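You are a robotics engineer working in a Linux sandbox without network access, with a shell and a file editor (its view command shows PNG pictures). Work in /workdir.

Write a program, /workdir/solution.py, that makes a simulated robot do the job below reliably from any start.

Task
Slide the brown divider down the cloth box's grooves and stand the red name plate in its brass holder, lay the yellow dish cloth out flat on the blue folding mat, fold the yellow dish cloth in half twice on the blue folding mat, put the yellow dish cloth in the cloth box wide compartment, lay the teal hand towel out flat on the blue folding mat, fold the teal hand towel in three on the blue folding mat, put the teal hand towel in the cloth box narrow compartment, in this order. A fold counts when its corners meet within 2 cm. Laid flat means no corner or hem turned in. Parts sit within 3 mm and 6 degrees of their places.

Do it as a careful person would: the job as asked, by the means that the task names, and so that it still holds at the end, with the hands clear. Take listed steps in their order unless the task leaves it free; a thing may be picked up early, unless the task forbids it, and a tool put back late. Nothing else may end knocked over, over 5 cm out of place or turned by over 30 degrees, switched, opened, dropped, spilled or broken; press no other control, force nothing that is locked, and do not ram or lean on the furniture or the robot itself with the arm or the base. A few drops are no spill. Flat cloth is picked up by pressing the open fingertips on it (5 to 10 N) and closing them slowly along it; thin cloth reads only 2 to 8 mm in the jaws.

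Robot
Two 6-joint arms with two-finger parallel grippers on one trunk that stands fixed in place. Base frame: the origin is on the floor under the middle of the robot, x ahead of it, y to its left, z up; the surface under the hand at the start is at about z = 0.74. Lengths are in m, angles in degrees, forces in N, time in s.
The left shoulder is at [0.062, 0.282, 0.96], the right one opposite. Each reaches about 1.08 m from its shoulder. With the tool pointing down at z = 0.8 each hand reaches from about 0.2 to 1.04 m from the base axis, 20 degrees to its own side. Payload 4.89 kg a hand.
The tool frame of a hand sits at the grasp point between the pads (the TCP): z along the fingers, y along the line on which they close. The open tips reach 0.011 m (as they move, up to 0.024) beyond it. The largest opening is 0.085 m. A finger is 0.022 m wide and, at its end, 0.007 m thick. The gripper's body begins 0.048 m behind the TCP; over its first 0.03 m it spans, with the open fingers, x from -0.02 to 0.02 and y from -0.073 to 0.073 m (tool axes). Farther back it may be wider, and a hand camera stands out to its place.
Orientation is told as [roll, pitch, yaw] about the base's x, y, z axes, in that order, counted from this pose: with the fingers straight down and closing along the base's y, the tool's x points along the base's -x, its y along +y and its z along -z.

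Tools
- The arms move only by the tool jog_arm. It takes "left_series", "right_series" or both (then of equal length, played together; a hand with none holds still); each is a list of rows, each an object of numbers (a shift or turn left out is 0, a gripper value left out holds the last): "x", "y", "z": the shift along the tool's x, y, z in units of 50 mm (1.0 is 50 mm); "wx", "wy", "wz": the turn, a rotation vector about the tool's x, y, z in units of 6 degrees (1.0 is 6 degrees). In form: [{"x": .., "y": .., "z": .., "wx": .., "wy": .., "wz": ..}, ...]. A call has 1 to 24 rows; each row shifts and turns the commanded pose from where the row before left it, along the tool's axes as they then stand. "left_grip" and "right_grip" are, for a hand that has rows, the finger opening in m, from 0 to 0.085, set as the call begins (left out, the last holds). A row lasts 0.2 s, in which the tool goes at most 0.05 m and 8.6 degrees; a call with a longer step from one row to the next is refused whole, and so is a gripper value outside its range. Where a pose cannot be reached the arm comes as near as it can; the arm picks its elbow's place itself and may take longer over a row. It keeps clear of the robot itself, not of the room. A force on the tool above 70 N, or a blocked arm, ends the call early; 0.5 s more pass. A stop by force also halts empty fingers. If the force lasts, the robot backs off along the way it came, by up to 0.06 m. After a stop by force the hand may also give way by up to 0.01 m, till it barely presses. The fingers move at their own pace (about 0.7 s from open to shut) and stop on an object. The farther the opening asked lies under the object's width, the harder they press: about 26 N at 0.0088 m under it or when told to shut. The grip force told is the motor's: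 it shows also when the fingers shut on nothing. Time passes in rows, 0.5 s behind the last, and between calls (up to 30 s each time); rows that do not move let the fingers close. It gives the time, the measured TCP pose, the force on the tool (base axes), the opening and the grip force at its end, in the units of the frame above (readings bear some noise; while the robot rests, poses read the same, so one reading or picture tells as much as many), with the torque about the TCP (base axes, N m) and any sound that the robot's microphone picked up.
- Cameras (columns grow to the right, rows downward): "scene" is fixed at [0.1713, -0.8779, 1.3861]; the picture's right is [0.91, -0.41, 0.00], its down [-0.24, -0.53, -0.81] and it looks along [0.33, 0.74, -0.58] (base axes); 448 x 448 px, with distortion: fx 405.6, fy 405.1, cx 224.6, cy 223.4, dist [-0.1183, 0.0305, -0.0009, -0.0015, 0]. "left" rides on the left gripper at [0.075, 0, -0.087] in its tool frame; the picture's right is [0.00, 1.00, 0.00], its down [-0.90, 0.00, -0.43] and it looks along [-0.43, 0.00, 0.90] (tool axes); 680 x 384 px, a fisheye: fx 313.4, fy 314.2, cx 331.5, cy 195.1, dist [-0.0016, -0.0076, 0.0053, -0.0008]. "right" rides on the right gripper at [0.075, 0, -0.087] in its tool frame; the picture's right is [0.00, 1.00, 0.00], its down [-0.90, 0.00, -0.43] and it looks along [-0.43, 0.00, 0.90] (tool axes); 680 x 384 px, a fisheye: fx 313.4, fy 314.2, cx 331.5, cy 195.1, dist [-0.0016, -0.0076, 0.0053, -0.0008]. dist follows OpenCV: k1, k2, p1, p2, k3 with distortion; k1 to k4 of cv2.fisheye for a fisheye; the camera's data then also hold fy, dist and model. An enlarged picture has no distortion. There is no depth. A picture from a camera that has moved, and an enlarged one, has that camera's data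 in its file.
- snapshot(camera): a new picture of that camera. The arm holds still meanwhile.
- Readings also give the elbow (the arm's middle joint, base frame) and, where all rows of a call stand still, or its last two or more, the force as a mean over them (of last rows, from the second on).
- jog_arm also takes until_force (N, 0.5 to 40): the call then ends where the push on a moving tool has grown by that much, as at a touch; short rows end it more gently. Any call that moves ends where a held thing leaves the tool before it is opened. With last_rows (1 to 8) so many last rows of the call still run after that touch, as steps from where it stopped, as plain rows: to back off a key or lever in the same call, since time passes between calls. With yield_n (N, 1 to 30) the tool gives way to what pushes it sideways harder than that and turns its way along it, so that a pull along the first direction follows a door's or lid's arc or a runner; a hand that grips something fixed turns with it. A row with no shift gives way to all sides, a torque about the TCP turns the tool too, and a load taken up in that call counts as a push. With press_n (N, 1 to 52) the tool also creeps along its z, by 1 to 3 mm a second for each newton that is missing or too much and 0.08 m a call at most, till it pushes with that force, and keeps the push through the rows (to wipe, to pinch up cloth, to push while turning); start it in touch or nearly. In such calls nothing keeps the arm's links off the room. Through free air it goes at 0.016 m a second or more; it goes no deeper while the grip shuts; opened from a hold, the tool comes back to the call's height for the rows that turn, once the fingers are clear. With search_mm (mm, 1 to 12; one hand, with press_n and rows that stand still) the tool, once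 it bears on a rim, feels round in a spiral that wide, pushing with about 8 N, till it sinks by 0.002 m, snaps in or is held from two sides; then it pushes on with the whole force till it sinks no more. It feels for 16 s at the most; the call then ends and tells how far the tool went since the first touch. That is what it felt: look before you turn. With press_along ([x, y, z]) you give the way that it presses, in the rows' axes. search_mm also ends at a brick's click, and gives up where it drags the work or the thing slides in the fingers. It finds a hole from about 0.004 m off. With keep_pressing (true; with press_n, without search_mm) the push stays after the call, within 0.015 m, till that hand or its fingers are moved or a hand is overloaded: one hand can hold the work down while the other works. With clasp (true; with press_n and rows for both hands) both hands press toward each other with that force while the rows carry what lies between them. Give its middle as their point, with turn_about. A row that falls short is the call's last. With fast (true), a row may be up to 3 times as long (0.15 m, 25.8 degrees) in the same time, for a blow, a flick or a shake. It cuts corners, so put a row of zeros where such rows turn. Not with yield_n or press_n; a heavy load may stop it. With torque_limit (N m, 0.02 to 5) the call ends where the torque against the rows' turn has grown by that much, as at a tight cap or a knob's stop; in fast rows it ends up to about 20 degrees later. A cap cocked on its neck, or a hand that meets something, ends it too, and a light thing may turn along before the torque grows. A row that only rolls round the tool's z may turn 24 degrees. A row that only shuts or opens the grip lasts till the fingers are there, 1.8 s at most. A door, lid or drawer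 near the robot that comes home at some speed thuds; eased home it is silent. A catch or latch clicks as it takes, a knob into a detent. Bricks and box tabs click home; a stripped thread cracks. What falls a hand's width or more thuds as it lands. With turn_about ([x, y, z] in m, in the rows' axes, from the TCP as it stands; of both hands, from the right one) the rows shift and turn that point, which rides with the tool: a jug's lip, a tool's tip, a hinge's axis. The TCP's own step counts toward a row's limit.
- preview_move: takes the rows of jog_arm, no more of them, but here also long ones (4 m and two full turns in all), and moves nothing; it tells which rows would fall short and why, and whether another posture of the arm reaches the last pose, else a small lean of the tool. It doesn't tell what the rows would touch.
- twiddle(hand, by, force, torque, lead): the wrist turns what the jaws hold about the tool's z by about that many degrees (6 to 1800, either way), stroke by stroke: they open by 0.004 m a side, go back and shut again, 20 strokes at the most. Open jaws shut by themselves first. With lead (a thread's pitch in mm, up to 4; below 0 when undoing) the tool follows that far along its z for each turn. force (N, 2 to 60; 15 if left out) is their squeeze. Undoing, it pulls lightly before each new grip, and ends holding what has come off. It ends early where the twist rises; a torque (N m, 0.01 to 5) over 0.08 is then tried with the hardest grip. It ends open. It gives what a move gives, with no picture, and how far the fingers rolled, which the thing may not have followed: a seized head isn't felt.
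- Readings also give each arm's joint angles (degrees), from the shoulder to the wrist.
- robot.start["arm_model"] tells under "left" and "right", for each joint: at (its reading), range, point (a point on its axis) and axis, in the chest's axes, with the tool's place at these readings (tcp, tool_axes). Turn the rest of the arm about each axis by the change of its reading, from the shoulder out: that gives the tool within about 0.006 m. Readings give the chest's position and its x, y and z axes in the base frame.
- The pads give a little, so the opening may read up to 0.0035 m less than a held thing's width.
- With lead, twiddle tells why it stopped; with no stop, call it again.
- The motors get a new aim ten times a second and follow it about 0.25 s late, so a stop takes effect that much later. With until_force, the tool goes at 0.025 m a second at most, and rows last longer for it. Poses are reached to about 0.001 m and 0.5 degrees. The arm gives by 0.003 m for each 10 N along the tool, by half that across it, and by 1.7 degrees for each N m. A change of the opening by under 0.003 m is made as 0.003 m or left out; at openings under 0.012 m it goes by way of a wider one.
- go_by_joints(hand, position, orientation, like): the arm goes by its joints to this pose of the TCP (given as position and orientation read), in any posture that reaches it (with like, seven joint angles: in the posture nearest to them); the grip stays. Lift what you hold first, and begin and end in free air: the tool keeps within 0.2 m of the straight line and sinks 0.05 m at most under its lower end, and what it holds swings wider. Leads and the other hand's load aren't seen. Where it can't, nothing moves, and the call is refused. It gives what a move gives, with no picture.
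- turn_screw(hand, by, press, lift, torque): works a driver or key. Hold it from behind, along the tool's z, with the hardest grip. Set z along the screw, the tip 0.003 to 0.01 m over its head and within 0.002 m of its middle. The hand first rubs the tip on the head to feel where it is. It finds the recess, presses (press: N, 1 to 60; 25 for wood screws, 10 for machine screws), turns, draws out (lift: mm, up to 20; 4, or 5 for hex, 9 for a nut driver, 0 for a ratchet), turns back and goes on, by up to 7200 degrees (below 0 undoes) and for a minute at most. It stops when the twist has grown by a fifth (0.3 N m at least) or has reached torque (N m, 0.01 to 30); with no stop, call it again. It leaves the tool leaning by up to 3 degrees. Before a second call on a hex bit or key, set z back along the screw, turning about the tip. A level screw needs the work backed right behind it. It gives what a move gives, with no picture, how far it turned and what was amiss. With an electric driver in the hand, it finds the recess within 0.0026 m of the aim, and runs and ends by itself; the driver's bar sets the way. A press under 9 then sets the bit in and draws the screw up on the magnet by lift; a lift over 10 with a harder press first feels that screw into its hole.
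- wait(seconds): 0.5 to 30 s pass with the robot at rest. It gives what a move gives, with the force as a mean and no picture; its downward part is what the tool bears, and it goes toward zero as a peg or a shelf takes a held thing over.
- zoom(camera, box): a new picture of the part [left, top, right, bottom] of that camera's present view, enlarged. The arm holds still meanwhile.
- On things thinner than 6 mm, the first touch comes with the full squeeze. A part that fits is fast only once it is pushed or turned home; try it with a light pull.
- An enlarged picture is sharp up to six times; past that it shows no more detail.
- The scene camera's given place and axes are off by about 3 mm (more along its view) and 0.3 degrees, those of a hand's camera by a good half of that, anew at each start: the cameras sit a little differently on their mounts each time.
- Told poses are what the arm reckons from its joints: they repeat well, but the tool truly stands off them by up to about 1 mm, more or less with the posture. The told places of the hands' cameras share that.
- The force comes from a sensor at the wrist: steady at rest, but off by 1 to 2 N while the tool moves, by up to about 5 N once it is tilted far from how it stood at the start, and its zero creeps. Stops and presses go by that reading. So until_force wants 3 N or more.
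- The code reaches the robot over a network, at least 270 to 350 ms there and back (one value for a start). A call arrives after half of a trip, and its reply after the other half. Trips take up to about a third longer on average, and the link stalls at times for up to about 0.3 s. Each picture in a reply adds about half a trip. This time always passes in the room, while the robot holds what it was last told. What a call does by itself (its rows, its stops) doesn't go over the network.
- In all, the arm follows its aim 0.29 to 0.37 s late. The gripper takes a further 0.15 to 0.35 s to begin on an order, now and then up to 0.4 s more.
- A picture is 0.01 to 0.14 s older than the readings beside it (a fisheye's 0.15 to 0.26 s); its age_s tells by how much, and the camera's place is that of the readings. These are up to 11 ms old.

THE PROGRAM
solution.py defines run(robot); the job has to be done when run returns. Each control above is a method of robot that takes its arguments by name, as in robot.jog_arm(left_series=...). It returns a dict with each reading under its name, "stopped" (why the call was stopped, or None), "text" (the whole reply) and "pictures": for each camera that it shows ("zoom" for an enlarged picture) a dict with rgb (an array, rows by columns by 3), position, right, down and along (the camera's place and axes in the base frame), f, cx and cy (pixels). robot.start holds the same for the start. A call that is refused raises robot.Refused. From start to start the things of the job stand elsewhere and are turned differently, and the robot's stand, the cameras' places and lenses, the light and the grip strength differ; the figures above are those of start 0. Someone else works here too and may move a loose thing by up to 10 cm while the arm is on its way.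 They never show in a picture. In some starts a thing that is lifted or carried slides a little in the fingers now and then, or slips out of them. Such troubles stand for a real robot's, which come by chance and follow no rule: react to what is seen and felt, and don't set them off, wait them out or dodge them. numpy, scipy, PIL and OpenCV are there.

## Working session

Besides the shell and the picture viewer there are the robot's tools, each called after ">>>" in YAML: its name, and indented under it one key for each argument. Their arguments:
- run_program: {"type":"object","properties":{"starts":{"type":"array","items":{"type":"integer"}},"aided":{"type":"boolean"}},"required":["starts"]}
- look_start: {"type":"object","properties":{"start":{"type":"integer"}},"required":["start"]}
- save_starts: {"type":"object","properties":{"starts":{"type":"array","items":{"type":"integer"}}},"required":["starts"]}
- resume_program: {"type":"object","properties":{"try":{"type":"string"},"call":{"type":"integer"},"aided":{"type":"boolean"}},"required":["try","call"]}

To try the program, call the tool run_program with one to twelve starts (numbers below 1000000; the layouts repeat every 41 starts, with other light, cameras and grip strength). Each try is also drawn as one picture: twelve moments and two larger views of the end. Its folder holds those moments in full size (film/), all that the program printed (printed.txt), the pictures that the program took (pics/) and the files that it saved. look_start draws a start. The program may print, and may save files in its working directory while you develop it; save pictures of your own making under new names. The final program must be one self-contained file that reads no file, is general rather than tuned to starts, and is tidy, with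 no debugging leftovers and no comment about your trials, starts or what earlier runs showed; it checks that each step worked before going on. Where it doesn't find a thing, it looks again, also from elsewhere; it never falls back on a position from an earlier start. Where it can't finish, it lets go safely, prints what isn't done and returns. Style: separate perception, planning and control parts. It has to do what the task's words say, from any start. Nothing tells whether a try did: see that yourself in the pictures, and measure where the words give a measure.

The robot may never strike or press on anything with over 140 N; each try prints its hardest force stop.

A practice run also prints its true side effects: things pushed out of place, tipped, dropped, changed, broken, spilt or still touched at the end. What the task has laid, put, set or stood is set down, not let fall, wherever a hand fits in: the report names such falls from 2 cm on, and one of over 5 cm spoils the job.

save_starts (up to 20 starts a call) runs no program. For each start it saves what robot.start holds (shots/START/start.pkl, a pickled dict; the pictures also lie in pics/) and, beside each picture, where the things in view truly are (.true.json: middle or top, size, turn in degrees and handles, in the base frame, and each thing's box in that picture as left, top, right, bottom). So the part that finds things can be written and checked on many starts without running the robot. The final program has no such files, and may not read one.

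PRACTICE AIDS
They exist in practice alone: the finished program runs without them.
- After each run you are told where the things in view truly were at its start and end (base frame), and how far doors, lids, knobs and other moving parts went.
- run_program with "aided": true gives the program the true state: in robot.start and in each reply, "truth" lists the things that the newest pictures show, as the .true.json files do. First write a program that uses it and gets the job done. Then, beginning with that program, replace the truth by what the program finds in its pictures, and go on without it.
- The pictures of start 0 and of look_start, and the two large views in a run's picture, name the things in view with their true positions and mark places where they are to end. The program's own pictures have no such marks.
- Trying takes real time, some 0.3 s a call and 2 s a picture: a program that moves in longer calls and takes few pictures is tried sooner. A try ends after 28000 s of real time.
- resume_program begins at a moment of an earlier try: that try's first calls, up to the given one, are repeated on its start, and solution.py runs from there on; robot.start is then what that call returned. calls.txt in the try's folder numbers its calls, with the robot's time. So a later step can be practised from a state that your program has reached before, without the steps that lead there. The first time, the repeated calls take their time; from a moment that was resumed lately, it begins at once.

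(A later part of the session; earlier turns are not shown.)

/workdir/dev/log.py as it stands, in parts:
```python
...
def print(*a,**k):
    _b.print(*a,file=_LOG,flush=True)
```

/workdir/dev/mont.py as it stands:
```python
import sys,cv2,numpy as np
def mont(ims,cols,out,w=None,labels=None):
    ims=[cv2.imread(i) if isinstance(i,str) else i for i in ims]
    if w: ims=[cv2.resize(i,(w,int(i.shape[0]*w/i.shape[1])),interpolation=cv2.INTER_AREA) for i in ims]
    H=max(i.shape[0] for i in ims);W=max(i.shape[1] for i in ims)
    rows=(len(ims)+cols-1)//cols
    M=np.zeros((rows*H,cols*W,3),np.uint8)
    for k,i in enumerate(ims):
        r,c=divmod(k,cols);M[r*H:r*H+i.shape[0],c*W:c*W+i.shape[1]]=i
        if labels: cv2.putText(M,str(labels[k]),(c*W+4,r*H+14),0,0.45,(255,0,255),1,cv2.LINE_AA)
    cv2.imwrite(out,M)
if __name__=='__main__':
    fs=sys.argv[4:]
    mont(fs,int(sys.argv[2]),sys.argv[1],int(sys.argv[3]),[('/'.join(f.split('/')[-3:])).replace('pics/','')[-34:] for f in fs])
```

```bash
cd /workdir; for s in 4 6 11 13; do echo "=== $s"; grep -E "^(LOOK|NOTE|Stopped|Done|Trace|[A-Za-z]*Error)" runs/063_start$s/log.txt | sed -e 's/\[ */[/g' -e 's/\.  */ /g' -e 's/\.\]/]/g' | cut -c1-200 | awk '/^NOTE/{printf " %s",$2; next}{printf "\n%s",$0}'; echo; done
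```

```text
=== 4

Done: sliding the brown divider down its grooves
Done: standing the red name plate in its holder
LOOK 0 y call 155 area 0.187 len [125 109 121 143] cd [34 11 6 -0] sd [26 4 2 24] ([[0.515, 0.248, 0.741], [0.494, 0.167, 0.745], [0.604, 0.223, 0.741], [0.523, 0.333, 0.741]], 0.21, 0.791) l0.8/r5.1 l0.0 !FAIL
LOOK 1 y call 180 area 0.198 len [115 132 133 139] cd [30 7 24 -2] sd [20 12 18 25] ([[0.509, 0.25, 0.741], [0.494, 0.168, 0.741], [0.604, 0.224, 0.741], [0.5, 0.329, 0.741]], 0.22, 0.787) l4.5/r3.2
LOOK 2 y call 202 area 0.311 len [126 208 183 113] cd [-1 21 -7 -1] sd [10 6 1 5] ([[0.509, -0.107, 0.753], [0.614, -0.156, 0.743], [0.629, -0.171, 0.743], [0.683, 0.046, 0.75]], 0.33, 0.781) l4.5/r3.2
LOOK 3 y call 224 area 0.763 len [280 245 269 203] cd [7 4 4 5] sd [3 5 2 2] ([[0.699, -0.181, 0.753], [0.426, -0.127, 0.756], [0.486, -0.013, 0.746], [0.719, 0.074, 0.765]], 0.76, 0.765) l3.5/r5.1
LOOK 4 y call 246 area 0.994 len [285 286 282 283] cd [11 2 9 1] sd [4 2 1 3] ([[0.701, -0.192, 0.753], [0.71, 0.086, 0.744], [0.432, 0.105, 0.743], [0.42, -0.173, 0.743]], 0.99, 0.755) s s
LOOK 5 y call 259 area 0.974 len [280 286 287 272] cd [6 5 10 1] sd [6 3 0 2] ([[0.677, -0.213, 0.754], [0.672, 0.067, 0.743], [0.391, 0.059, 0.743], [0.407, -0.198, 0.743]], 0.97, 0.758) l9.6/r3.2
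LOOK 6 y call 282 area 1.006 len [285 286 285 286] cd [0 15 1 4] sd [11 1 0 1] ([[0.45, -0.191, 0.745], [0.446, 0.091, 0.757], [0.726, 0.107, 0.743], [0.732, -0.16, 0.763]], 1.0, 0.763) s
LOOK 7 y call 292 area 1.013 len [286 288 286 286] cd [-1 6 1 4] sd [5 1 0 1] ([[0.45, -0.191, 0.745], [0.446, 0.091, 0.757], [0.726, 0.107, 0.743], [0.736, -0.171, 0.759]], 1.0, 0.759) F1 l3.2/r4.0
LOOK 8 y call 310 area 0.504 len [283 144 286 141] cd [0 1 2 5] sd [2 1 1 1] ([[0.425, 0.031, 0.743], [0.432, 0.027, 0.758], [0.713, 0.032, 0.748], [0.713, 0.029, 0.743]], 0.51, 0.758) F2 l4.8/r6.1
LOOK 9 y call 331 area 0.248 len [136 144 146 144] cd [8 3 4 12] sd [2 1 7 1] ([[0.576, 0.035, 0.744], [0.576, 0.025, 0.743], [0.576, 0.032, 0.753], [0.593, 0.038, 0.743]], 0.26, 0.762) STOW r3.5
LOOK 10 y call 358 area 0.236 len [136 141 146 134] cd [7 3 7 3] sd [2 3 3 2] ([[0.577, -0.333, 0.751], [0.582, -0.334, 0.747], [0.578, -0.344, 0.76], [0.593, -0.331, 0.752]], 0.26, 0.769)
Done: folding and stowing the yellow dish cloth
LOOK 11 t call 366 area 0.382 len [198 216 37 203] cd [39 18 -7 -5] sd [26 15 -6 20] ([[0.778, 0.363, 0.764], [0.818, 0.284, 0.741], [0.819, 0.158, 0.744], [0.644, 0.248, 0.741]], 0.41, 0.785) l4.0/r3.5
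LOOK 12 t call 388 area 0.460 len [223 189 72 189] cd [17 -12 8 -6] sd [5 9 4 10] ([[0.546, -0.052, 0.745], [0.69, 0.1, 0.755], [0.524, -0.059, 0.743], [0.71, -0.189, 0.746]], 0.49, 0.774) l3.2/r4.0
LOOK 13 t call 411 area 0.683 len [235 198 243 151] cd [3 8 3 9] sd [2 2 4 3] ([[0.684, 0.042, 0.75], [0.451, 0.026, 0.762], [0.487, -0.047, 0.754], [0.683, -0.142, 0.772]], 0.7, 0.772) l2.4/r2.9
LOOK 14 t call 433 area 0.994 len [249 245 246 244] cd [3 6 1 21] sd [1 2 2 9] ([[0.689, 0.07, 0.749], [0.686, -0.167, 0.743], [0.44, -0.17, 0.743], [0.467, 0.063, 0.769]], 0.98, 0.769) s
LOOK 15 t call 443 area 0.997 len [247 243 245 245] cd [4 6 0 9] sd [1 1 2 4] ([[0.689, 0.07, 0.749], [0.686, -0.167, 0.743], [0.44, -0.17, 0.743], [0.454, 0.072, 0.764]], 0.99, 0.764) l4.0/r2.4
LOOK 16 t call 465 area 0.977 len [244 239 241 248] cd [10 0 2 2] sd [0 1 2 5] ([[0.441, 0.07, 0.746], [0.451, -0.168, 0.759], [0.688, -0.173, 0.75], [0.685, 0.065, 0.743]], 0.98, 0.759) s s
LOOK 17 t call 478 area 0.992 len [245 240 244 249] cd [7 0 1 2] sd [0 2 2 3] ([[0.441, 0.07, 0.746], [0.448, -0.171, 0.757], [0.688, -0.173, 0.75], [0.686, 0.066, 0.743]], 0.98, 0.757) F3 l4.5/r5.1
LOOK 18 t call 496 area 0.334 len [66 255 96 244] cd [1 7 11 3] sd [1 4 8 1] ([[0.457, 0.07, 0.748], [0.461, -0.176, 0.743], [0.511, -0.187, 0.756], [0.549, 0.056, 0.743]], 0.36, 0.766) STOW l4.0/r6.1
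LOOK 19 t call 524 area 0.288 len [82 261 93 199] cd [8 10 29 10] sd [2 9 21 4] ([[0.467, -0.302, 0.747], [0.499, -0.49, 0.747], [0.52, -0.502, 0.776], [0.527, -0.274, 0.747]], 0.32, 0.784) UNFOLD r9.9
LOOK 20 t call 543 area 0.530 len [253 213 182 88] cd [4 -1 6 -5] sd [5 1 5 1] ([[0.572, 0.035, 0.749], [0.499, 0.12, 0.744], [0.611, 0.006, 0.751], [0.565, -0.168, 0.748]], 0.56, 0.768) l2.9/r8.3
LOOK 21 t call 566 area 0.360 len [149 136 188 172] cd [-7 9 -5 24] sd [11 -2 14 19] ([[0.666, -0.011, 0.757], [0.666, 0.099, 0.743], [0.57, -0.027, 0.755], [0.668, -0.195, 0.743]], 0.39, 0.783) l0.0/r2.9 l2.4
LOOK 22 t call 593 area 0.831 len [243 211 240 207] cd [3 4 10 11] sd [1 2 5 4] ([[0.457, -0.113, 0.767], [0.456, 0.061, 0.743], [0.698, 0.055, 0.743], [0.688, -0.113, 0.757]], 0.84, 0.767) l3.5/r3.5
LOOK 23 t call 616 area 0.944 len [231 247 243 232] cd [-4 5 3 8] sd [2 3 6 2] ([[0.682, 0.081, 0.745], [0.445, 0.06, 0.757], [0.45, -0.167, 0.752], [0.689, -0.163, 0.743]], 0.93, 0.761) s s s s
LOOK 24 t call 635 area 0.996 len [246 242 248 245] cd [-0 4 2 7] sd [1 3 1 3] ([[0.683, 0.081, 0.746], [0.447, 0.082, 0.758], [0.445, -0.164, 0.75], [0.688, -0.162, 0.743]], 0.99, 0.758) F3 l2.4/r4.0
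LOOK 25 t call 652 area 0.349 len [72 247 99 246] cd [1 0 10 3] sd [1 3 7 1] ([[0.512, 0.087, 0.745], [0.421, 0.08, 0.756], [0.463, -0.163, 0.748], [0.54, -0.15, 0.754]], 0.37, 0.762) STOW l8.0/r6.7
LOOK 26 t call 679 area 0.340 len [211 176 141 432] cd [132 -1 19 19] sd [111 5 11 91] ([[0.525, -0.299, 0.786], [0.438, -0.203, 0.749], [0.523, -0.287, 0.747], [0.525, -0.49, 0.774]], 0.38, 0.807)
Done: folding and stowing the teal hand towel
=== 6

Done: sliding the brown divider down its grooves
Done: standing the red name plate in its holder
LOOK 0 y call 124 area 0.254 len [146 149 128 163] cd [19 24 29 5] sd [13 20 20 9] ([[0.431, 0.367, 0.741], [0.398, 0.309, 0.744], [0.526, 0.342, 0.741], [0.437, 0.468, 0.741]], 0.28, 0.793) l2.9
LOOK 1 y call 144 area 0.420 len [195 180 135 280] cd [3 20 -3 3] sd [17 13 10 4] ([[0.442, 0.102, 0.744], [0.511, 0.214, 0.748], [0.469, 0.12, 0.765], [0.488, -0.131, 0.759]], 0.45, 0.78) l2.3/r8.1
LOOK 2 y call 166 area 0.438 len [105 127 251 289] cd [-3 10 1 4] sd [3 8 1 2] ([[0.566, 0.06, 0.743], [0.385, 0.258, 0.76], [0.58, 0.056, 0.743], [0.366, -0.081, 0.765]], 0.45, 0.769) l2.3/r9.6
LOOK 3 y call 186 area 0.182 len [91 147 97 174] cd [22 15 8 13] sd [14 7 5 9] ([[0.511, -0.022, 0.749], [0.457, -0.057, 0.743], [0.535, -0.032, 0.743], [0.521, -0.049, 0.774]], 0.21, 0.792) l3.6
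LOOK 4 y call 205 area 0.368 len [129 208 172 213] cd [20 7 1 50] sd [12 1 37 36] ([[0.516, 0.102, 0.743], [0.532, 0.083, 0.743], [0.549, -0.084, 0.76], [0.421, -0.033, 0.743]], 0.4, 0.769) l4.8/r4.4
LOOK 5 y call 226 area 0.551 len [211 191 192 252] cd [48 -10 2 4] sd [28 28 2 33] ([[0.455, 0.148, 0.743], [0.49, -0.118, 0.75], [0.588, -0.118, 0.745], [0.632, 0.083, 0.752]], 0.57, 0.796) l2.9/r8.1
LOOK 6 y call 248 area 0.997 len [283 285 284 285] cd [2 3 1 23] sd [1 2 2 2] ([[0.649, 0.139, 0.756], [0.652, -0.14, 0.756], [0.372, -0.153, 0.743], [0.396, 0.106, 0.752]], 0.98, 0.756) s
LOOK 7 y call 258 area 1.008 len [285 286 285 287] cd [2 4 0 9] sd [2 2 2 1] ([[0.65, 0.139, 0.755], [0.652, -0.14, 0.756], [0.372, -0.153, 0.743], [0.375, 0.127, 0.758]], 0.99, 0.758) F1 l2.9/r2.0
LOOK 8 y call 275 area 0.470 len [284 123 289 144] cd [1 3 6 14] sd [4 2 4 1] ([[0.665, 0.067, 0.76], [0.66, 0.07, 0.743], [0.379, 0.076, 0.747], [0.393, 0.079, 0.761]], 0.47, 0.765) F2 l4.0/r7.5
LOOK 9 y call 299 area 0.225 len [131 140 145 128] cd [6 8 5 5] sd [8 4 1 4] ([[0.637, 0.085, 0.743], [0.634, 0.083, 0.75], [0.638, 0.091, 0.759], [0.641, 0.069, 0.766]], 0.24, 0.776) STOW r1.2 !FAIL
LOOK 11 y call 327 area 0.148 len [78 150 168 96] cd [5 2 67 -3] sd [10 52 56 4] ([[0.408, -0.373, 0.747], [0.319, -0.391, 0.635], [0.4, -0.279, 0.767], [0.453, -0.361, 0.747]], 0.26, 0.81)
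LOOK 12 y call 333 area 0.181 len [139 168 55 140] cd [3 26 -3 3] sd [12 15 1 3] ([[0.408, -0.373, 0.747], [0.319, -0.391, 0.635], [0.4, -0.279, 0.767], [0.453, -0.361, 0.747]], 0.26, 0.81)
LOOK 13 y call 339 area 0.191 len [141 175 52 137] cd [9 21 -9 -1] sd [10 9 1 9] ([[0.408, -0.373, 0.747], [0.319, -0.391, 0.635], [0.4, -0.279, 0.767], [0.453, -0.361, 0.747]], 0.26, 0.81) UNFOLD !FAIL
LOOK 14 y call 350 area 0.187 len [130 186 50 137] cd [0 22 -3 1] sd [10 10 6 6] ([[0.408, -0.373, 0.747], [0.321, -0.391, 0.635], [0.4, -0.279, 0.767], [0.453, -0.361, 0.747]], 0.26, 0.809)
LOOK 15 y call 356 area 0.190 len [122 154 60 153] cd [12 1 -5 13] sd [6 4 10 11] ([[0.408, -0.373, 0.747], [0.321, -0.391, 0.635], [0.4, -0.279, 0.767], [0.453, -0.361, 0.747]], 0.26, 0.809) r3.6
LOOK 16 y call 375 area 0.398 len [132 274 136 219] cd [16 13 22 -1] sd [5 6 15 8] ([[0.437, -0.067, 0.751], [0.467, 0.122, 0.753], [0.403, 0.078, 0.751], [0.493, -0.118, 0.762]], 0.41, 0.783) l2.3/r10.0
LOOK 17 y call 397 area 0.479 len [149 341 245 125] cd [13 0 -6 9] sd [9 3 5 9] ([[0.674, -0.079, 0.743], [0.541, 0.025, 0.747], [0.634, 0.24, 0.743], [0.462, 0.034, 0.743]], 0.5, 0.765) l2.9/r6.4
LOOK 18 y call 419 area 0.889 len [231 284 285 282] cd [18 3 18 2] sd [5 7 2 1] ([[0.61, -0.126, 0.746], [0.426, -0.136, 0.76], [0.382, 0.125, 0.752], [0.657, 0.13, 0.754]], 0.89, 0.769) s s s s s s s
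LOOK 19 y call 448 area 0.980 len [284 281 279 285] cd [9 5 12 4] sd [5 2 3 2] ([[0.688, -0.127, 0.754], [0.415, -0.148, 0.76], [0.382, 0.125, 0.752], [0.657, 0.133, 0.754]], 0.97, 0.76) l2.3/r3.6
LOOK 20 y call 470 area 0.947 len [284 273 267 284] cd [7 14 5 10] sd [1 2 2 4] ([[0.386, -0.145, 0.743], [0.657, -0.116, 0.743], [0.668, 0.133, 0.746], [0.388, 0.131, 0.743]], 0.95, 0.758) s s s s s s s
LOOK 21 y call 500 area 0.968 len [282 286 276 279] cd [5 5 5 18] sd [3 2 7 1] ([[0.361, -0.118, 0.743], [0.642, -0.102, 0.743], [0.628, 0.176, 0.743], [0.363, 0.153, 0.743]], 0.97, 0.756) l8.1/r8.1
LOOK 22 y call 522 area 0.990 len [286 284 277 286] cd [9 5 13 0] sd [0 3 1 1] ([[0.669, -0.14, 0.752], [0.398, -0.136, 0.747], [0.389, 0.143, 0.752], [0.665, 0.133, 0.756]], 0.97, 0.757) s s
LOOK 23 y call 535 area 0.983 len [284 282 276 286] cd [8 4 9 0] sd [1 3 1 1] ([[0.669, -0.14, 0.752], [0.397, -0.137, 0.747], [0.39, 0.143, 0.753], [0.668, 0.137, 0.751]], 0.97, 0.757) F1 l2.9/r2.0
LOOK 24 y call 552 area 0.497 len [279 143 282 143] cd [0 0 9 4] sd [1 1 2 1] ([[0.66, 0.082, 0.743], [0.383, 0.079, 0.751], [0.373, 0.081, 0.757], [0.652, 0.081, 0.752]], 0.5, 0.758) F2 l2.3/r4.0 !FAIL
LOOK 25 y call 572 area 0.439 len [252 140 251 143] cd [1 0 7 2] sd [1 4 3 1] ([[0.633, 0.09, 0.743], [0.391, 0.076, 0.751], [0.385, 0.079, 0.752], [0.631, 0.079, 0.753]], 0.45, 0.765)
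Stopped: the yellow dish cloth does not lie neatly folded in its compartment Not done: folding and stowing the yellow dish cloth; folding and stowing the teal hand towel
=== 11

Done: sliding the brown divider down its grooves
Done: standing the red name plate in its holder
LOOK 0 y call 111 area 0.219 len [114 131 142 160] cd [26 0 10 35] sd [18 2 28 22] ([[0.436, 0.268, 0.741], [0.45, 0.186, 0.751], [0.528, 0.235, 0.741], [0.434, 0.342, 0.741]], 0.24, 0.799) l1.9/r6.4
LOOK 1 y call 134 area 0.460 len [252 146 273 134] cd [30 9 38 8] sd [21 27 16 18] ([[0.578, -0.024, 0.743], [0.65, -0.169, 0.743], [0.413, -0.128, 0.769], [0.387, -0.029, 0.743]], 0.47, 0.784) l2.9/r3.2
LOOK 2 y call 156 area 0.935 len [294 280 257 285] cd [3 11 33 14] sd [2 28 11 3] ([[0.409, -0.186, 0.754], [0.687, -0.236, 0.747], [0.666, 0.018, 0.743], [0.458, 0.08, 0.743]], 0.93, 0.77) s s s s s
LOOK 3 y call 178 area 0.932 len [288 279 258 290] cd [5 8 39 12] sd [2 26 18 2] ([[0.422, -0.174, 0.754], [0.695, -0.228, 0.744], [0.665, 0.015, 0.743], [0.481, 0.091, 0.743]], 0.93, 0.762) l1.6/r4.5
LOOK 4 y call 200 area 1.010 len [282 286 287 288] cd [5 5 1 12] sd [1 1 1 1] ([[0.647, 0.044, 0.743], [0.662, -0.234, 0.751], [0.38, -0.259, 0.743], [0.372, 0.017, 0.759]], 1.0, 0.759) s
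LOOK 5 y call 210 area 1.013 len [283 286 287 289] cd [6 4 1 9] sd [1 1 1 2] ([[0.647, 0.044, 0.743], [0.662, -0.235, 0.751], [0.38, -0.259, 0.743], [0.368, 0.019, 0.758]], 1.0, 0.758) F1 l2.6/r2.6
LOOK 6 y call 230 area 0.503 len [283 143 287 143] cd [0 0 5 8] sd [2 0 3 1] ([[0.663, -0.018, 0.752], [0.658, -0.026, 0.743], [0.377, -0.022, 0.755], [0.386, -0.026, 0.762]], 0.5, 0.762) F2 l3.8/r6.4
LOOK 7 y call 251 area 0.270 len [132 141 154 175] cd [15 6 6 18] sd [3 2 4 16] ([[0.539, -0.016, 0.754], [0.542, -0.019, 0.743], [0.56, 0.011, 0.743], [0.553, -0.015, 0.743]], 0.28, 0.772) UNFOLD l4.8
LOOK 8 y call 269 area 0.425 len [136 276 125 261] cd [12 3 9 8] sd [3 8 6 5] ([[0.46, -0.245, 0.756], [0.462, -0.23, 0.763], [0.485, 0.019, 0.758], [0.38, -0.005, 0.743]], 0.44, 0.77) l4.8/r2.9
LOOK 9 y call 290 area 0.436 len [130 279 126 275] cd [3 10 10 -2] sd [7 6 2 3] ([[0.512, -0.24, 0.743], [0.459, -0.216, 0.743], [0.384, 0.021, 0.743], [0.503, 0.033, 0.75]], 0.45, 0.768) l2.9/r2.6
LOOK 10 y call 311 area 0.993 len [282 284 283 286] cd [6 16 3 4] sd [5 6 2 1] ([[0.397, -0.238, 0.762], [0.662, -0.225, 0.744], [0.667, 0.046, 0.744], [0.383, 0.033, 0.743]], 0.97, 0.762) s
LOOK 11 y call 321 area 0.980 len [282 288 277 286] cd [5 31 1 5] sd [13 11 3 1] ([[0.418, -0.256, 0.762], [0.664, -0.225, 0.743], [0.673, 0.036, 0.745], [0.394, 0.016, 0.743]], 0.97, 0.762) l6.7/r4.5
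LOOK 12 y call 343 area 0.989 len [288 282 282 284] cd [3 9 2 21] sd [2 4 5 10] ([[0.389, -0.254, 0.743], [0.394, 0.015, 0.759], [0.66, 0.04, 0.747], [0.66, -0.239, 0.762]], 0.98, 0.762) s s
LOOK 13 y call 356 area 0.854 len [256 286 274 243] cd [-3 18 4 16] sd [1 11 5 11] ([[0.326, -0.119, 0.704], [0.35, 0.121, 0.751], [0.583, 0.107, 0.748], [0.554, -0.172, 0.762]], 0.85, 0.77)
LOOK 14 y call 362 area 0.849 len [258 287 273 239] cd [1 18 5 16] sd [1 10 4 8] ([[0.326, -0.119, 0.704], [0.35, 0.121, 0.751], [0.583, 0.107, 0.748], [0.554, -0.172, 0.762]], 0.85, 0.77) l1.6/r3.8
LOOK 15 y call 384 area 0.968 len [286 283 272 280] cd [13 4 14 -4] sd [1 4 3 2] ([[0.651, -0.244, 0.76], [0.654, 0.025, 0.747], [0.382, 0.039, 0.746], [0.385, -0.228, 0.743]], 0.96, 0.76) s s s s
LOOK 16 y call 404 area 0.933 len [271 277 272 280] cd [5 4 11 3] sd [1 3 1 3] ([[0.642, -0.23, 0.76], [0.639, 0.034, 0.743], [0.372, 0.04, 0.743], [0.383, -0.229, 0.744]], 0.93, 0.76) l2.9/r3.5
LOOK 17 y call 426 area 0.977 len [278 280 281 289] cd [5 8 0 15] sd [2 4 1 6] ([[0.395, -0.262, 0.743], [0.381, 0.014, 0.757], [0.65, 0.045, 0.749], [0.653, -0.224, 0.75]], 0.96, 0.76) s s
LOOK 18 y call 439 area 0.991 len [280 285 280 289] cd [4 5 3 11] sd [1 2 1 3] ([[0.394, -0.26, 0.743], [0.372, 0.017, 0.752], [0.647, 0.048, 0.749], [0.664, -0.23, 0.76]], 0.98, 0.76) l1.9/r2.9
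LOOK 19 y call 460 area 0.985 len [274 288 281 287] cd [6 7 14 -1] sd [1 2 2 5] ([[0.644, -0.269, 0.761], [0.677, -0.001, 0.743], [0.402, 0.044, 0.745], [0.384, -0.225, 0.743]], 0.98, 0.761) s s s s
LOOK 20 y call 479 area 0.935 len [266 280 275 281] cd [3 8 13 -1] sd [2 2 2 3] ([[0.63, -0.259, 0.761], [0.649, 0.001, 0.743], [0.375, 0.037, 0.746], [0.377, -0.23, 0.744]], 0.92, 0.761) l2.6/r2.6
LOOK 21 y call 501 area 0.987 len [276 287 282 288] cd [4 7 4 15] sd [1 5 0 5] ([[0.395, -0.266, 0.743], [0.381, 0.01, 0.754], [0.649, 0.037, 0.753], [0.654, -0.232, 0.748]], 0.97, 0.759) s s
LOOK 22 y call 514 area 0.957 len [282 285 265 282] cd [8 9 3 11] sd [0 1 1 2] ([[0.376, -0.249, 0.743], [0.355, 0.023, 0.751], [0.615, 0.061, 0.753], [0.636, -0.209, 0.752]], 0.95, 0.757) l1.9/r1.9
LOOK 23 y call 535 area 0.985 len [279 283 282 287] cd [12 5 13 -2] sd [2 2 1 4] ([[0.64, -0.275, 0.76], [0.668, -0.01, 0.747], [0.398, 0.038, 0.745], [0.38, -0.231, 0.743]], 0.97, 0.76) s s s
LOOK 24 y call 551 area 0.959 len [268 277 287 284] cd [5 5 13 1] sd [1 3 1 5] ([[0.626, -0.271, 0.76], [0.66, -0.014, 0.746], [0.388, 0.038, 0.745], [0.374, -0.232, 0.748]], 0.94, 0.76) l2.9/r2.9
LOOK 25 y call 574 area 0.987 len [281 284 280 287] cd [3 8 -1 16] sd [1 2 1 6] ([[0.382, -0.253, 0.743], [0.381, 0.023, 0.753], [0.653, 0.044, 0.753], [0.647, -0.229, 0.752]], 0.98, 0.76) s s
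LOOK 26 y call 587 area 0.978 len [282 286 275 284] cd [6 9 -2 15] sd [1 1 0 4] ([[0.365, -0.237, 0.743], [0.362, 0.036, 0.752], [0.63, 0.061, 0.753], [0.627, -0.214, 0.752]], 0.96, 0.76) l3.8/r1.9
LOOK 27 y call 609 area 1.002 len [281 284 285 289] cd [9 5 13 -1] sd [1 2 2 2] ([[0.667, -0.251, 0.76], [0.675, 0.019, 0.748], [0.398, 0.042, 0.745], [0.403, -0.232, 0.743]], 0.99, 0.76) s s
LOOK 28 y call 622 area 1.002 len [280 288 284 288] cd [8 5 13 -2] sd [0 1 1 2] ([[0.664, -0.253, 0.76], [0.676, 0.02, 0.747], [0.398, 0.042, 0.745], [0.4, -0.232, 0.743]], 0.99, 0.76) F1 l2.6/r1.9
LOOK 29 y call 641 area 0.533 len [283 135 304 163] cd [1 3 4 24] sd [1 3 2 14] ([[0.671, -0.021, 0.743], [0.637, -0.032, 0.747], [0.369, -0.031, 0.746], [0.398, -0.011, 0.755]], 0.53, 0.758) F2 l0.0/r3.2 !FAIL
LOOK 30 y call 662 area 0.486 len [251 140 287 155] cd [3 4 8 16] sd [6 5 4 5] ([[0.667, -0.031, 0.743], [0.628, -0.043, 0.748], [0.379, -0.046, 0.746], [0.399, -0.02, 0.755]], 0.5, 0.763)
Stopped: the yellow dish cloth does not lie neatly folded in its compartment Not done: folding and stowing the yellow dish cloth; folding and stowing the teal hand towel
=== 13

Done: sliding the brown divider down its grooves
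Done: standing the red name plate in its holder
LOOK 0 y call 107 area 0.232 len [129 163 134 152] cd [25 8 45 4] sd [14 32 36 15] ([[0.549, 0.331, 0.741], [0.564, 0.268, 0.743], [0.646, 0.326, 0.741], [0.543, 0.438, 0.743]], 0.26, 0.798) l1.9
LOOK 1 y call 127 area 0.452 len [105 268 159 319] cd [35 8 9 16] sd [25 2 12 31] ([[0.554, 0.025, 0.744], [0.55, 0.182, 0.741], [0.585, 0.069, 0.751], [0.588, -0.175, 0.759]], 0.48, 0.784) l2.9/r9.6
LOOK 2 y call 148 area 0.848 len [290 283 189 297] cd [8 4 1 3] sd [2 4 0 2] ([[0.755, -0.097, 0.744], [0.659, 0.17, 0.742], [0.548, 0.068, 0.743], [0.492, -0.188, 0.744]], 0.85, 0.764) l3.6/r2.4
LOOK 3 y call 169 area 0.983 len [285 287 281 278] cd [7 4 7 1] sd [1 3 3 2] ([[0.483, -0.188, 0.755], [0.486, 0.089, 0.754], [0.765, 0.076, 0.743], [0.752, -0.205, 0.748]], 0.97, 0.758) s s
LOOK 4 y call 182 area 0.977 len [284 285 279 278] cd [-2 4 7 2] sd [1 3 4 1] ([[0.473, -0.19, 0.753], [0.486, 0.089, 0.754], [0.765, 0.076, 0.743], [0.752, -0.205, 0.748]], 0.98, 0.755) l2.4/r4.0
LOOK 5 y call 203 area 1.017 len [285 289 285 288] cd [4 2 2 2] sd [1 0 1 2] ([[0.762, -0.2, 0.743], [0.771, 0.087, 0.743], [0.489, 0.094, 0.753], [0.478, -0.187, 0.746]], 1.0, 0.754) F1 l2.4/r2.9
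LOOK 6 y call 220 area 0.505 len [290 140 290 144] cd [3 6 17 6] sd [1 3 2 2] ([[0.771, 0.011, 0.75], [0.756, 0.026, 0.744], [0.48, 0.03, 0.759], [0.487, 0.033, 0.75]], 0.52, 0.759) F2 l4.3/r7.2
LOOK 7 y call 242 area 0.291 len [163 149 205 136] cd [65 3 36 -1] sd [49 27 16 55] ([[0.629, 0.005, 0.75], [0.737, 0.033, 0.751], [0.743, 0.033, 0.758], [0.576, 0.026, 0.743]], 0.31, 0.784) UNFOLD l2.4
LOOK 8 y call 260 area 0.366 len [116 238 134 274] cd [6 21 10 21] sd [14 12 13 9] ([[0.622, 0.107, 0.749], [0.585, 0.061, 0.77], [0.572, -0.193, 0.746], [0.543, 0.079, 0.743]], 0.39, 0.772) l7.9/r2.4
LOOK 9 y call 281 area 0.988 len [281 278 286 286] cd [4 1 11 2] sd [3 4 2 2] ([[0.5, 0.126, 0.743], [0.468, -0.158, 0.746], [0.743, -0.193, 0.745], [0.774, 0.075, 0.763]], 0.98, 0.763) s
LOOK 10 y call 291 area 1.016 len [285 288 290 283] cd [3 4 5 1] sd [2 2 1 1] ([[0.511, 0.134, 0.743], [0.486, -0.149, 0.746], [0.769, -0.172, 0.743], [0.792, 0.105, 0.755]], 1.0, 0.755) F1 l2.9/r1.9
LOOK 11 y call 308 area 0.497 len [287 145 281 141] cd [8 3 6 7] sd [0 2 3 2] ([[0.478, 0.026, 0.758], [0.5, 0.024, 0.757], [0.759, 0.027, 0.753], [0.749, 0.023, 0.767]], 0.51, 0.767) F2 l7.6/r8.9
LOOK 12 y call 329 area 0.232 len [139 126 142 143] cd [12 4 1 6] sd [3 1 2 2] ([[0.646, 0.029, 0.743], [0.63, 0.034, 0.743], [0.628, 0.029, 0.759], [0.648, 0.021, 0.77]], 0.25, 0.771) STOW r3.6
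LOOK 13 y call 355 area 0.239 len [144 130 137 144] cd [13 5 0 3] sd [2 4 4 2] ([[0.628, -0.351, 0.747], [0.622, -0.344, 0.747], [0.624, -0.344, 0.762], [0.65, -0.356, 0.771]], 0.25, 0.774)
Done: folding and stowing the yellow dish cloth
LOOK 14 t call 363 area 0.507 len [182 216 115 202] cd [10 15 -4 46] sd [11 16 37 35] ([[0.809, 0.394, 0.741], [0.829, 0.259, 0.741], [0.802, 0.148, 0.744], [0.626, 0.244, 0.743]], 0.52, 0.781) l3.6/r2.4
LOOK 15 t call 385 area 0.512 len [189 54 285 226] cd [11 -12 -8 -0] sd [6 -13 4 5] ([[0.572, -0.056, 0.743], [0.725, 0.103, 0.743], [0.613, -0.057, 0.743], [0.76, -0.202, 0.743]], 0.54, 0.769) l2.9/r1.9 !FAIL
LOOK 16 t call 403 area 0.194 len [60 115 138 151] cd [0 4 6 52] sd [1 6 39 38] ([[0.557, -0.041, 0.743], [0.561, 0.035, 0.743], [0.566, 0.04, 0.743], [0.63, 0.001, 0.743]], 0.22, 0.793) r3.6
LOOK 17 t call 421 area 0.381 len [166 228 118 130] cd [-7 26 27 13] sd [10 15 20 5] ([[0.551, 0.019, 0.749], [0.577, -0.04, 0.745], [0.662, -0.149, 0.743], [0.571, -0.072, 0.743]], 0.41, 0.769) l5.3/r2.4
LOOK 18 t call 442 area 0.162 len [26 130 113 168] cd [12 -13 3 1] sd [10 1 6 6] ([[0.721, 0.034, 0.779], [0.594, 0.013, 0.759], [0.737, -0.176, 0.753], [0.645, 0.0, 0.762]], 0.37, 0.779)
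LOOK 19 t call 448 area 0.232 len [55 126 131 185] cd [8 1 2 -1] sd [3 1 5 2] ([[0.721, 0.034, 0.779], [0.594, 0.013, 0.759], [0.737, -0.176, 0.753], [0.645, 0.0, 0.762]], 0.37, 0.779)
LOOK 20 t call 454 area 0.324 len [54 195 164 148] cd [7 -10 10 20] sd [3 3 15 5] ([[0.721, 0.034, 0.779], [0.594, 0.013, 0.759], [0.737, -0.176, 0.753], [0.645, 0.0, 0.762]], 0.37, 0.779)
LOOK 21 t call 462 area 0.341 len [73 203 164 139] cd [7 -7 10 24] sd [3 3 20 11] ([[0.721, 0.034, 0.779], [0.594, 0.013, 0.759], [0.737, -0.176, 0.753], [0.645, 0.0, 0.762]], 0.37, 0.779) l1.9/r2.9
LOOK 22 t call 484 area 0.897 len [222 207 252 254] cd [13 -3 1 9] sd [4 3 3 5] ([[0.509, 0.06, 0.745], [0.755, 0.049, 0.743], [0.749, -0.17, 0.743], [0.538, -0.177, 0.743]], 0.9, 0.762) s s s s s s s s s
LOOK 23 t call 519 area 0.871 len [227 218 230 242] cd [11 4 4 2] sd [5 5 10 1] ([[0.544, 0.091, 0.747], [0.77, 0.055, 0.743], [0.761, -0.166, 0.743], [0.547, -0.148, 0.743]], 0.88, 0.765) l1.9/r3.2
LOOK 24 t call 540 area 0.966 len [238 245 243 242] cd [1 14 1 4] sd [4 6 2 4] ([[0.737, 0.06, 0.744], [0.501, 0.028, 0.757], [0.522, -0.21, 0.753], [0.754, -0.171, 0.748]], 0.97, 0.757) s s
LOOK 25 t call 553 area 0.978 len [239 247 245 242] cd [-0 15 1 2] sd [2 7 1 3] ([[0.737, 0.06, 0.744], [0.498, 0.028, 0.755], [0.522, -0.21, 0.753], [0.755, -0.171, 0.747]], 0.97, 0.755) l4.0/r3.2
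LOOK 26 t call 574 area 0.973 len [242 246 246 239] cd [1 7 4 12] sd [4 2 5 3] ([[0.736, 0.074, 0.749], [0.736, -0.163, 0.743], [0.491, -0.168, 0.743], [0.504, 0.066, 0.748]], 0.98, 0.754) s s
LOOK 27 t call 587 area 0.997 len [244 247 247 245] cd [0 5 3 12] sd [2 1 4 2] ([[0.736, 0.074, 0.749], [0.735, -0.169, 0.743], [0.491, -0.168, 0.743], [0.502, 0.07, 0.743]], 0.99, 0.752) F3 l4.8/r2.9
LOOK 28 t call 604 area 0.367 len [89 245 95 242] cd [1 2 3 15] sd [1 1 8 4] ([[0.722, 0.077, 0.747], [0.719, -0.168, 0.743], [0.629, -0.17, 0.743], [0.64, 0.067, 0.743]], 0.38, 0.758) STOW l0.0/r1.9 !FAIL
LOOK 29 t call 626 area 0.358 len [76 247 99 240] cd [0 3 2 13] sd [1 1 7 1] ([[0.722, 0.077, 0.747], [0.719, -0.168, 0.743], [0.63, -0.164, 0.743], [0.63, 0.063, 0.748]], 0.37, 0.762) l2.4/r4.3
LOOK 30 t call 652 area 0.474 len [210 215 158 106] cd [4 -1 7 -21] sd [8 5 10 10] ([[0.56, -0.178, 0.744], [0.667, -0.323, 0.747], [0.531, -0.499, 0.748], [0.493, -0.281, 0.749]], 0.51, 0.812) UNFOLD r7.2
LOOK 31 t call 670 area 0.365 len [121 237 68 249] cd [-2 2 17 -4] sd [3 6 10 12] ([[0.584, -0.203, 0.75], [0.62, -0.156, 0.745], [0.514, 0.063, 0.743], [0.548, -0.098, 0.751]], 0.39, 0.766) l2.9/r2.9
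LOOK 32 t call 691 area 0.946 len [241 236 246 247] cd [4 39 2 10] sd [21 24 3 3] ([[0.554, -0.219, 0.743], [0.72, -0.119, 0.744], [0.738, 0.073, 0.753], [0.51, 0.015, 0.752]], 0.94, 0.756) s s s s
LOOK 33 t call 710 area 0.949 len [244 248 240 243] cd [4 45 2 17] sd [25 27 3 8] ([[0.526, -0.197, 0.743], [0.692, -0.1, 0.744], [0.7, 0.1, 0.752], [0.482, 0.03, 0.747]], 0.96, 0.758) l2.4/r4.3
LOOK 34 t call 731 area 0.889 len [243 231 235 237] cd [45 7 10 4] sd [31 1 6 25] ([[0.66, -0.231, 0.747], [0.498, -0.111, 0.743], [0.507, 0.076, 0.743], [0.715, -0.023, 0.752]], 0.9, 0.76) s s s s s s s s
LOOK 35 t call 762 area 0.906 len [247 235 236 236] cd [41 8 10 3] sd [29 1 6 22] ([[0.659, -0.231, 0.747], [0.498, -0.112, 0.743], [0.507, 0.076, 0.743], [0.716, -0.02, 0.752]], 0.91, 0.757) l3.6/r4.3
LOOK 36 t call 783 area 0.970 len [242 239 244 247] cd [17 2 8 4] sd [5 5 3 6] ([[0.725, -0.202, 0.743], [0.739, 0.025, 0.763], [0.509, 0.065, 0.756], [0.492, -0.162, 0.75]], 0.97, 0.763) s s
LOOK 37 t call 796 area 0.995 len [248 244 244 248] cd [21 2 7 3] sd [8 3 2 6] ([[0.711, -0.212, 0.743], [0.724, 0.021, 0.757], [0.489, 0.049, 0.756], [0.48, -0.183, 0.743]], 0.99, 0.757) l3.6/r3.2
LOOK 38 t call 817 area 0.979 len [244 246 242 242] cd [0 15 4 2] sd [5 5 1 3] ([[0.504, -0.168, 0.749], [0.505, 0.072, 0.747], [0.749, 0.079, 0.743], [0.737, -0.156, 0.749]], 0.98, 0.757) s s
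LOOK 39 t call 830 area 0.997 len [245 248 245 245] cd [2 13 3 12] sd [2 2 1 3] ([[0.471, -0.13, 0.755], [0.487, 0.096, 0.743], [0.724, 0.102, 0.743], [0.706, -0.135, 0.743]], 0.99, 0.756) l4.8/r6.7
LOOK 40 t call 852 area 0.925 len [243 239 216 250] cd [12 2 13 6] sd [3 6 5 3] ([[0.735, -0.161, 0.743], [0.758, 0.037, 0.76], [0.548, 0.125, 0.755], [0.503, -0.107, 0.753]], 0.93, 0.76) s s s s s s s
LOOK 41 t call 880 area 0.935 len [246 224 233 250] cd [11 1 8 8] sd [3 6 3 4] ([[0.736, -0.163, 0.743], [0.788, 0.038, 0.755], [0.569, 0.125, 0.755], [0.503, -0.104, 0.751]], 0.94, 0.764) l2.4/r1.9
LOOK 42 t call 901 area 0.986 len [244 244 244 244] cd [5 1 9 2] sd [1 3 3 0] ([[0.747, -0.177, 0.747], [0.503, -0.168, 0.743], [0.503, 0.072, 0.743], [0.741, 0.059, 0.748]], 0.98, 0.753) s s
LOOK 43 t call 914 area 0.989 len [243 246 245 243] cd [5 1 10 1] sd [1 1 3 1] ([[0.747, -0.177, 0.747], [0.503, -0.168, 0.743], [0.503, 0.071, 0.743], [0.744, 0.062, 0.746]], 1.0, 0.754) F3 l2.4/r4.8
LOOK 44 t call 931 area 0.338 len [69 245 99 240] cd [1 6 13 6] sd [1 3 7 1] ([[0.578, -0.182, 0.76], [0.519, -0.171, 0.743], [0.516, 0.071, 0.743], [0.608, 0.055, 0.745]], 0.36, 0.765) STOW l8.4/r2.9
LOOK 45 t call 957 area 0.279 len [69 225 78 230] cd [2 7 14 12] sd [2 4 7 8] ([[0.564, -0.501, 0.778], [0.553, -0.494, 0.747], [0.509, -0.297, 0.747], [0.57, -0.276, 0.755]], 0.31, 0.783)
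Done: folding and stowing the teal hand towel
```

```bash
cd /workdir; cat > dev/sumlog.py <<'E'
import sys,re,ast
import numpy as np
def rows(path):
    out=[]
    for l in open(path):
        l=l.rstrip()
        if l.startswith('LOOK'): out.append([l,[]])
        elif l.startswith('NOTE') and out: out[-1][1].append(l[5:])
        elif re.match(r'(Stopped|Done: fold|Traceback|\w*Error)',l): out.append([l,[]])
    return out
def spread(c,name):
    c=np.array(c)
    if name=='y':
        d=np.linalg.norm(c[:,None]-c[None],axis=2);dx=np.linalg.norm(c[:,None,:2]-c[None,:,:2],axis=2)
        if d.max()<0.12: return 'Q %d(xy %d)'%(1000*d.max(),1000*dx.max())
        p=min(([(0,1),(2,3)],[(0,3),(1,2)]),key=lambda p:max(d[a] for a in p))
        if max(d[a] for a in p)<0.08: return 'H '+'/'.join('%d'%(1000*d[a]) for a in p)
    return ''
allr='-a' in sys.argv
for p in [a for a in sys.argv[1:] if a[0]!='-']:
    print('==',p);R=rows(p+'/log.txt');prev=False;n=0
    for l,notes in R:
        if not l.startswith('LOOK'): print('  ',l[:110]);continue
        key=any(re.match('F1|F2|F3|STOW|UNFOLD|CLEAR|FIX',x) for x in notes)
        m=re.match(r'LOOK (\d+) (\w) call (\d+) area ([\d.]+) len \[(.*?)\] cd \[(.*?)\] sd \[(.*?)\] (.*)',l)
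        if key or prev or allr:
            try: t=ast.literal_eval(m[8])
            except Exception: t=None
            f=lambda s:' '.join(x.rstrip('.') for x in s.split())
            print('  ',('(+%d) '%n if n else '')+m[1],m[2],'c'+m[3],m[4],'['+f(m[5])+']','sd',max(float(x) for x in m[7].split()),spread(t[0],m[2]) if t else '','top %d'%((t[2]-.742)*1000) if t else '',' '.join(notes).replace('s s','ss').replace('s s','ss'));n=0
        else: n+=1
        prev=key or (prev and bool(notes) and float(m[4])<0.56 and 'UNFOLD' not in notes and False)
E
python3 dev/sumlog.py runs/063_start{14,17,18,19,20,21,22,23}; tail -5 runs/063_start19/log.txt | cut -c1-300
```

```text
== runs/063_start14
   (+15) 15 y c385 0.996 [285 284 280 287] sd 4.0  top 17 F1 l4.4/r1.9
   16 y c402 0.490 [283 141 275 144] sd 3.0 H 21/16 top 20 F2 l3.3/r3.3
   17 y c423 0.256 [141 137 169 140] sd 10.0 Q 32(xy 30) top 28 UNFOLD l2.2
   18 y c441 0.540 [210 252 153 251] sd 46.0  top 34 l2.2/r1.9
   (+13) 32 y c730 0.972 [280 279 273 290] sd 4.0  top 17 F1 l3.3/r2.2
   33 y c747 0.499 [283 142 282 143] sd 4.0 H 17/13 top 19 F2 l2.2/r3.0 !FAIL
   34 y c767 0.431 [246 138 251 143] sd 6.0 H 10/13 top 25 
   Stopped: the yellow dish cloth does not lie neatly folded in its compartment. Not done: folding and stowing th
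== runs/063_start17
   (+2) 2 y c152 0.990 [287 282 276 287] sd 5.0  top 14 F1 l3.1/r4.4
   3 y c169 0.476 [284 123 287 148] sd 5.0 H 2/8 top 24 F2 l3.9/r6.5
   4 y c191 0.240 [138 146 147 131] sd 4.0 Q 16(xy 15) top 28 STOW r6.5
   5 y c216 0.260 [120 157 160 142] sd 6.0 Q 16(xy 16) top 28 UNFOLD r4.4
   6 y c234 0.249 [112 227 76 210] sd 15.0 H 65/8 top 43 l3.9/r10.4
   (+6) 13 y c384 0.994 [290 285 281 278] sd 3.0  top 14 F1 l3.9/r2.3
   14 y c402 0.492 [284 141 278 143] sd 3.0 H 4/11 top 20 F2 l4.7/r6.0
   15 y c424 0.260 [136 145 175 136] sd 17.0 Q 45(xy 40) top 29 
   Stopped: the yellow dish cloth does not lie neatly folded in its compartment. Not done: folding and stowing th
== runs/063_start18
   (+3) 3 y c189 1.006 [286 289 282 282] sd 2.0  top 15 F1 l3.2/r4.8
   4 y c206 0.501 [282 143 284 142] sd 2.0 H 2/12 top 21 F2 l8.0/r4.8
   5 y c228 0.259 [141 143 149 150] sd 4.0 Q 17(xy 13) top 16 STOW r1.7
   6 y c254 0.256 [141 142 149 150] sd 8.0 Q 32(xy 31) top 32 
   Done: folding and stowing the yellow dish cloth
   (+7) 14 t c398 1.003 [245 246 243 249] sd 2.0  top 14 F3 l2.1/r2.1
   15 t c415 0.321 [83 248 75 246] sd 2.0  top 25 STOW l5.3/r4.4
   16 t c442 0.275 [68 238 69 245] sd 3.0  top 39 
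   Done: folding and stowing the teal hand towel
== runs/063_start19
   Stopped: the red name plate does not sit in its place. Not done: standing the red name plate in its holder; fo
== runs/063_start20
   (+5) 5 y c219 0.989 [279 278 286 289] sd 5.0  top 15 F1 l7.2/r2.0
   6 y c236 0.494 [282 136 286 145] sd 5.0 H 14/18 top 18 F2 l6.0/r3.2
   7 y c257 0.261 [141 140 161 147] sd 5.0 Q 24(xy 19) top 21 STOW r6.4
   8 y c283 0.263 [146 145 154 142] sd 7.0 Q 27(xy 20) top 23 
   Done: folding and stowing the yellow dish cloth
   (+10) 19 t c460 1.001 [245 241 246 250] sd 1.0  top 14 F3 l4.8/r3.2
   20 t c478 0.333 [89 243 76 252] sd 8.0  top 24 STOW l5.2/r6.4
   21 t c505 0.275 [71 248 68 237] sd 8.0  top 43 
   Done: folding and stowing the teal hand towel
== runs/063_start21
   (+5) 5 y c207 1.005 [286 277 287 290] sd 2.0  top 12 F1 l2.5/r3.5
   6 y c225 0.507 [286 143 286 143] sd 2.0 H 9/9 top 14 F2 l3.2/r4.5
   7 y c246 0.241 [137 139 141 142] sd 3.0 Q 27(xy 25) top 23 STOW r6.5
   8 y c271 0.247 [140 142 143 141] sd 1.0 Q 16(xy 10) top 22 
   Done: folding and stowing the yellow dish cloth
   (+3) 12 t c349 0.999 [239 247 248 247] sd 3.0  top 14 F3 l2.7/r4.5
   13 t c366 0.341 [75 245 97 244] sd 5.0  top 25 STOW l5.3/r3.5
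   14 t c393 0.457 [183 125 122 213] sd 9.0  top 61 UNFOLD r2.5
   15 t c412 0.467 [102 196 182 204] sd 11.0  top 38 l2.5/r3.5
   (+2) 18 t c471 0.980 [238 246 252 238] sd 4.0  top 13 F3 l3.5/r8.0
   19 t c489 0.312 [82 240 76 242] sd 7.0  top 24 STOW l3.2/r3.2
   20 t c517 0.272 [94 238 87 163] sd 5.0  top 38 
   Done: folding and stowing the teal hand towel
== runs/063_start22
   (+2) 2 y c158 0.966 [279 282 277 279] sd 1.0  top 12 F1 l2.8/r2.4
   3 y c175 0.506 [283 143 286 144] sd 2.0 H 14/4 top 16 F2 l4.4/r3.2
   4 y c196 0.253 [137 136 156 147] sd 2.0 Q 19(xy 18) top 20 STOW r6.0 !FAIL
   5 y c217 0.253 [135 138 157 145] sd 2.0 Q 19(xy 18) top 20 r3.2
   6 y c242 0.267 [134 143 162 154] sd 3.0 Q 20(xy 19) top 25 UNFOLD r2.8
   7 y c260 0.304 [146 268 59 231] sd 48.0 H 18/64 top 39 l2.8/r3.2
   (+1) 9 y c306 1.004 [284 286 284 286] sd 2.0  top 14 F1 l2.0/r2.4
   10 y c324 0.500 [283 142 285 142] sd 2.0 H 22/9 top 17 F2 l5.2/r5.2
   11 y c347 0.272 [129 146 159 185] sd 35.0 Q 85(xy 85) top 32 
   Stopped: the yellow dish cloth does not lie neatly folded in its compartment. Not done: folding and stowing th
== runs/063_start23
   (+3) 3 t c151 0.417 [87 193 168 213] sd 33.0  top 39 CLEAR r2.9
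   11 y c225 0.153 [74 102 144 135] sd 29.0 Q 100(xy 97) top 50 
   Stopped: the yellow dish cloth is not to be seen. Not done: folding and stowing the yellow dish cloth; folding
  #203 jog 15 rows real 4.2 clock 342.7 {'right_grip': 0.02} ('l', [0.3689, 0.3227, 1.0002], 0.1, [-0.0, 0.1], [0.3, -0.6, -0.1], 0.0, 26.2, 0.08) ('r', [0.7417, -0.3581, 0.8569], -85.6, [-1.2, -42.7], [0.9, -2.1, 1.7], 0.0201, 0.0, 0.04) stopped in row 15 (right hand): the arm was blocked (forearm 
  #204 jog 1 rows real 1.4 clock 343.9 {'right_grip': 0.02} ('r', [0.7417, -0.358, 0.8571], -85.6, [-1.2, -42.7], [0.9, -2.0, 0.7], 0.0201, 0.1, 0.15)  ['hardest press of base, trunk or arm so far: 72 N', 'stops so far: 15']
  #205 jog 3 rows real 1.5 clock 346.1 {} ('r', [0.7386, -0.3563, 0.8713], -85.4, [-0.7, -42.7], [0.4, -1.9, 0.9], 0.0201, 0.0, 0.11) stopped in row 3 (right hand): the arm was blocked (forearm on something outside); the commanded pose is now the measured one ['the right forearm leant on something, 
Stopped: the red name plate does not sit in its place. Not done: standing the red name plate in its holder; folding and stowing the yellow dish cloth; folding and stowing the teal hand towel
  #206 jog 13 rows real 2.8 clock 350.6 {'left_grip': 0.085, 'right_grip': 0.085} ('l', [0.3689, 0.3227, 1.0001], 0.1, [-0.0, 0.1], [0.4, 0.3, 0.0], 0.0852, 0.1, -0.04) ('r', [0.3731, -0.2767, 1.0005], -0.1, [-0.1, -0.1], [-0.2, -0.7, -0.5], 0.0852, 0.0, 0.09)  ['hardest press of base, trunk or arm 
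```

```bash
cd /workdir; cat dev/looks.py | head -70; R=runs/063_start; python3 dev/looks.py 6 330 ${R}4/look_09.pkl ${R}6/look_09.pkl ${R}6/look_25.pkl ${R}11/look_07.pkl ${R}13/look_07.pkl ${R}13/look_12.pkl ${R}14/look_17.pkl ${R}14/look_34.pkl ${R}17/look_04.pkl ${R}17/look_15.pkl ${R}18/look_05.pkl ${R}20/look_07.pkl ${R}21/look_07.pkl ${R}22/look_04.pkl ${R}22/look_11.pkl
```

```text
import sys,glob,pickle;sys.path.insert(0,'/workdir/dev')
from lib import *
from mont import mont
def load_look(f):
    r=pickle.load(open(f,'rb'))
    for d in r['pics']:
        if isinstance(d['rgb'],bytes): d['rgb']=cv2.imdecode(np.frombuffer(d['rgb'],np.uint8),1)
    r['P']=[Picture(d,r['cast']) for d in r['pics']]
    r['cl']=DISH_CLOTH if r['cloth'][0]=='y' else HAND_TOWEL
    r['bx']=Rect(r['box'][0],BOX_SIZE,r['box'][1]) if 'box' in r else Rect(np.array([0.,-2]),BOX_SIZE,0.)
    return r
def shape_of(r): return measure_cloth(r['cl'],r['P'],r['frame'],r.get('z',MAT_Z),r['bx'])
def draw(f,px=300,half=0.22,height=False,centre=None):
    r=load_look(f);z=r.get('z',MAT_Z)
    sh=shape_of(r)
    c=(r['frame'].min(0)+r['frame'].max(0))/2 if centre is None else centre
    if half is None: half=np.ptp(r['frame'],axis=0).max()/2
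    ra=Raster([c-half,c+half-1e-6],2*half/px/2)
    im=ra.view(r['P'][0],z)
    im=np.clip(im*(200/np.percentile(im,99)),0,255).astype(np.uint8)[:,:,::-1]
    if height and sh is not None:
        H=sh.raster.read(sh.heights,ra.xy);M=sh.raster.read(sh.mask,ra.xy)>.5
        im=np.where(M[...,None],cv2.applyColorMap(np.clip((H+0.004)/height*255,0,255).astype(np.uint8),cv2.COLORMAP_TURBO),im)
    im=cv2.resize(im,(px,px),interpolation=cv2.INTER_AREA)
    q=lambda p:tuple(int(v) for v in ((np.array(p[:2])-ra.origin)/ra.step/2)[::-1])
    if r['truth']:
        for p in r['truth']['own_corners']: cv2.circle(im,q(p),2,(0,0,255),-1)
    if sh is not None:
      for v in sh.vertices:
        cv2.circle(im,q(v.point),5,(255,255,255),1)
        if v.cornerness>0.05: cv2.putText(im,'%d'%min(9,v.cornerness*10),q(v.point-0.02*v.inward),0,0.4,(255,255,255),1)
    for p,d in r['pinches']: cv2.line(im,q(p-0.011*d),q(p+0.011*d),(255,0,255),2)
    lab=f.split('start')[1].replace('/look','').replace('.pkl','')+(' %.2f'%r['truth']['lies_open'] if r['truth'] else '')+' c%d'%r['call']+' '+r.get('note','')
    cv2.putText(im,lab,(3,12),0,0.42,(0,255,0),1,cv2.LINE_AA)
    return im
if __name__=='__main__':
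    cols=int(sys.argv[1]);px=int(sys.argv[2]);ims=[]
    for g in sys.argv[3:]:
        ims+= [draw(f,px) for f in sorted(glob.glob(g if g.endswith('pkl') else g+'/look*.pkl'))]
        if not g.endswith('pkl'):
            while len(ims)%cols: ims.append(np.zeros((px,px,3),np.uint8))
    mont(ims,cols,'/tmp/m.png')
```

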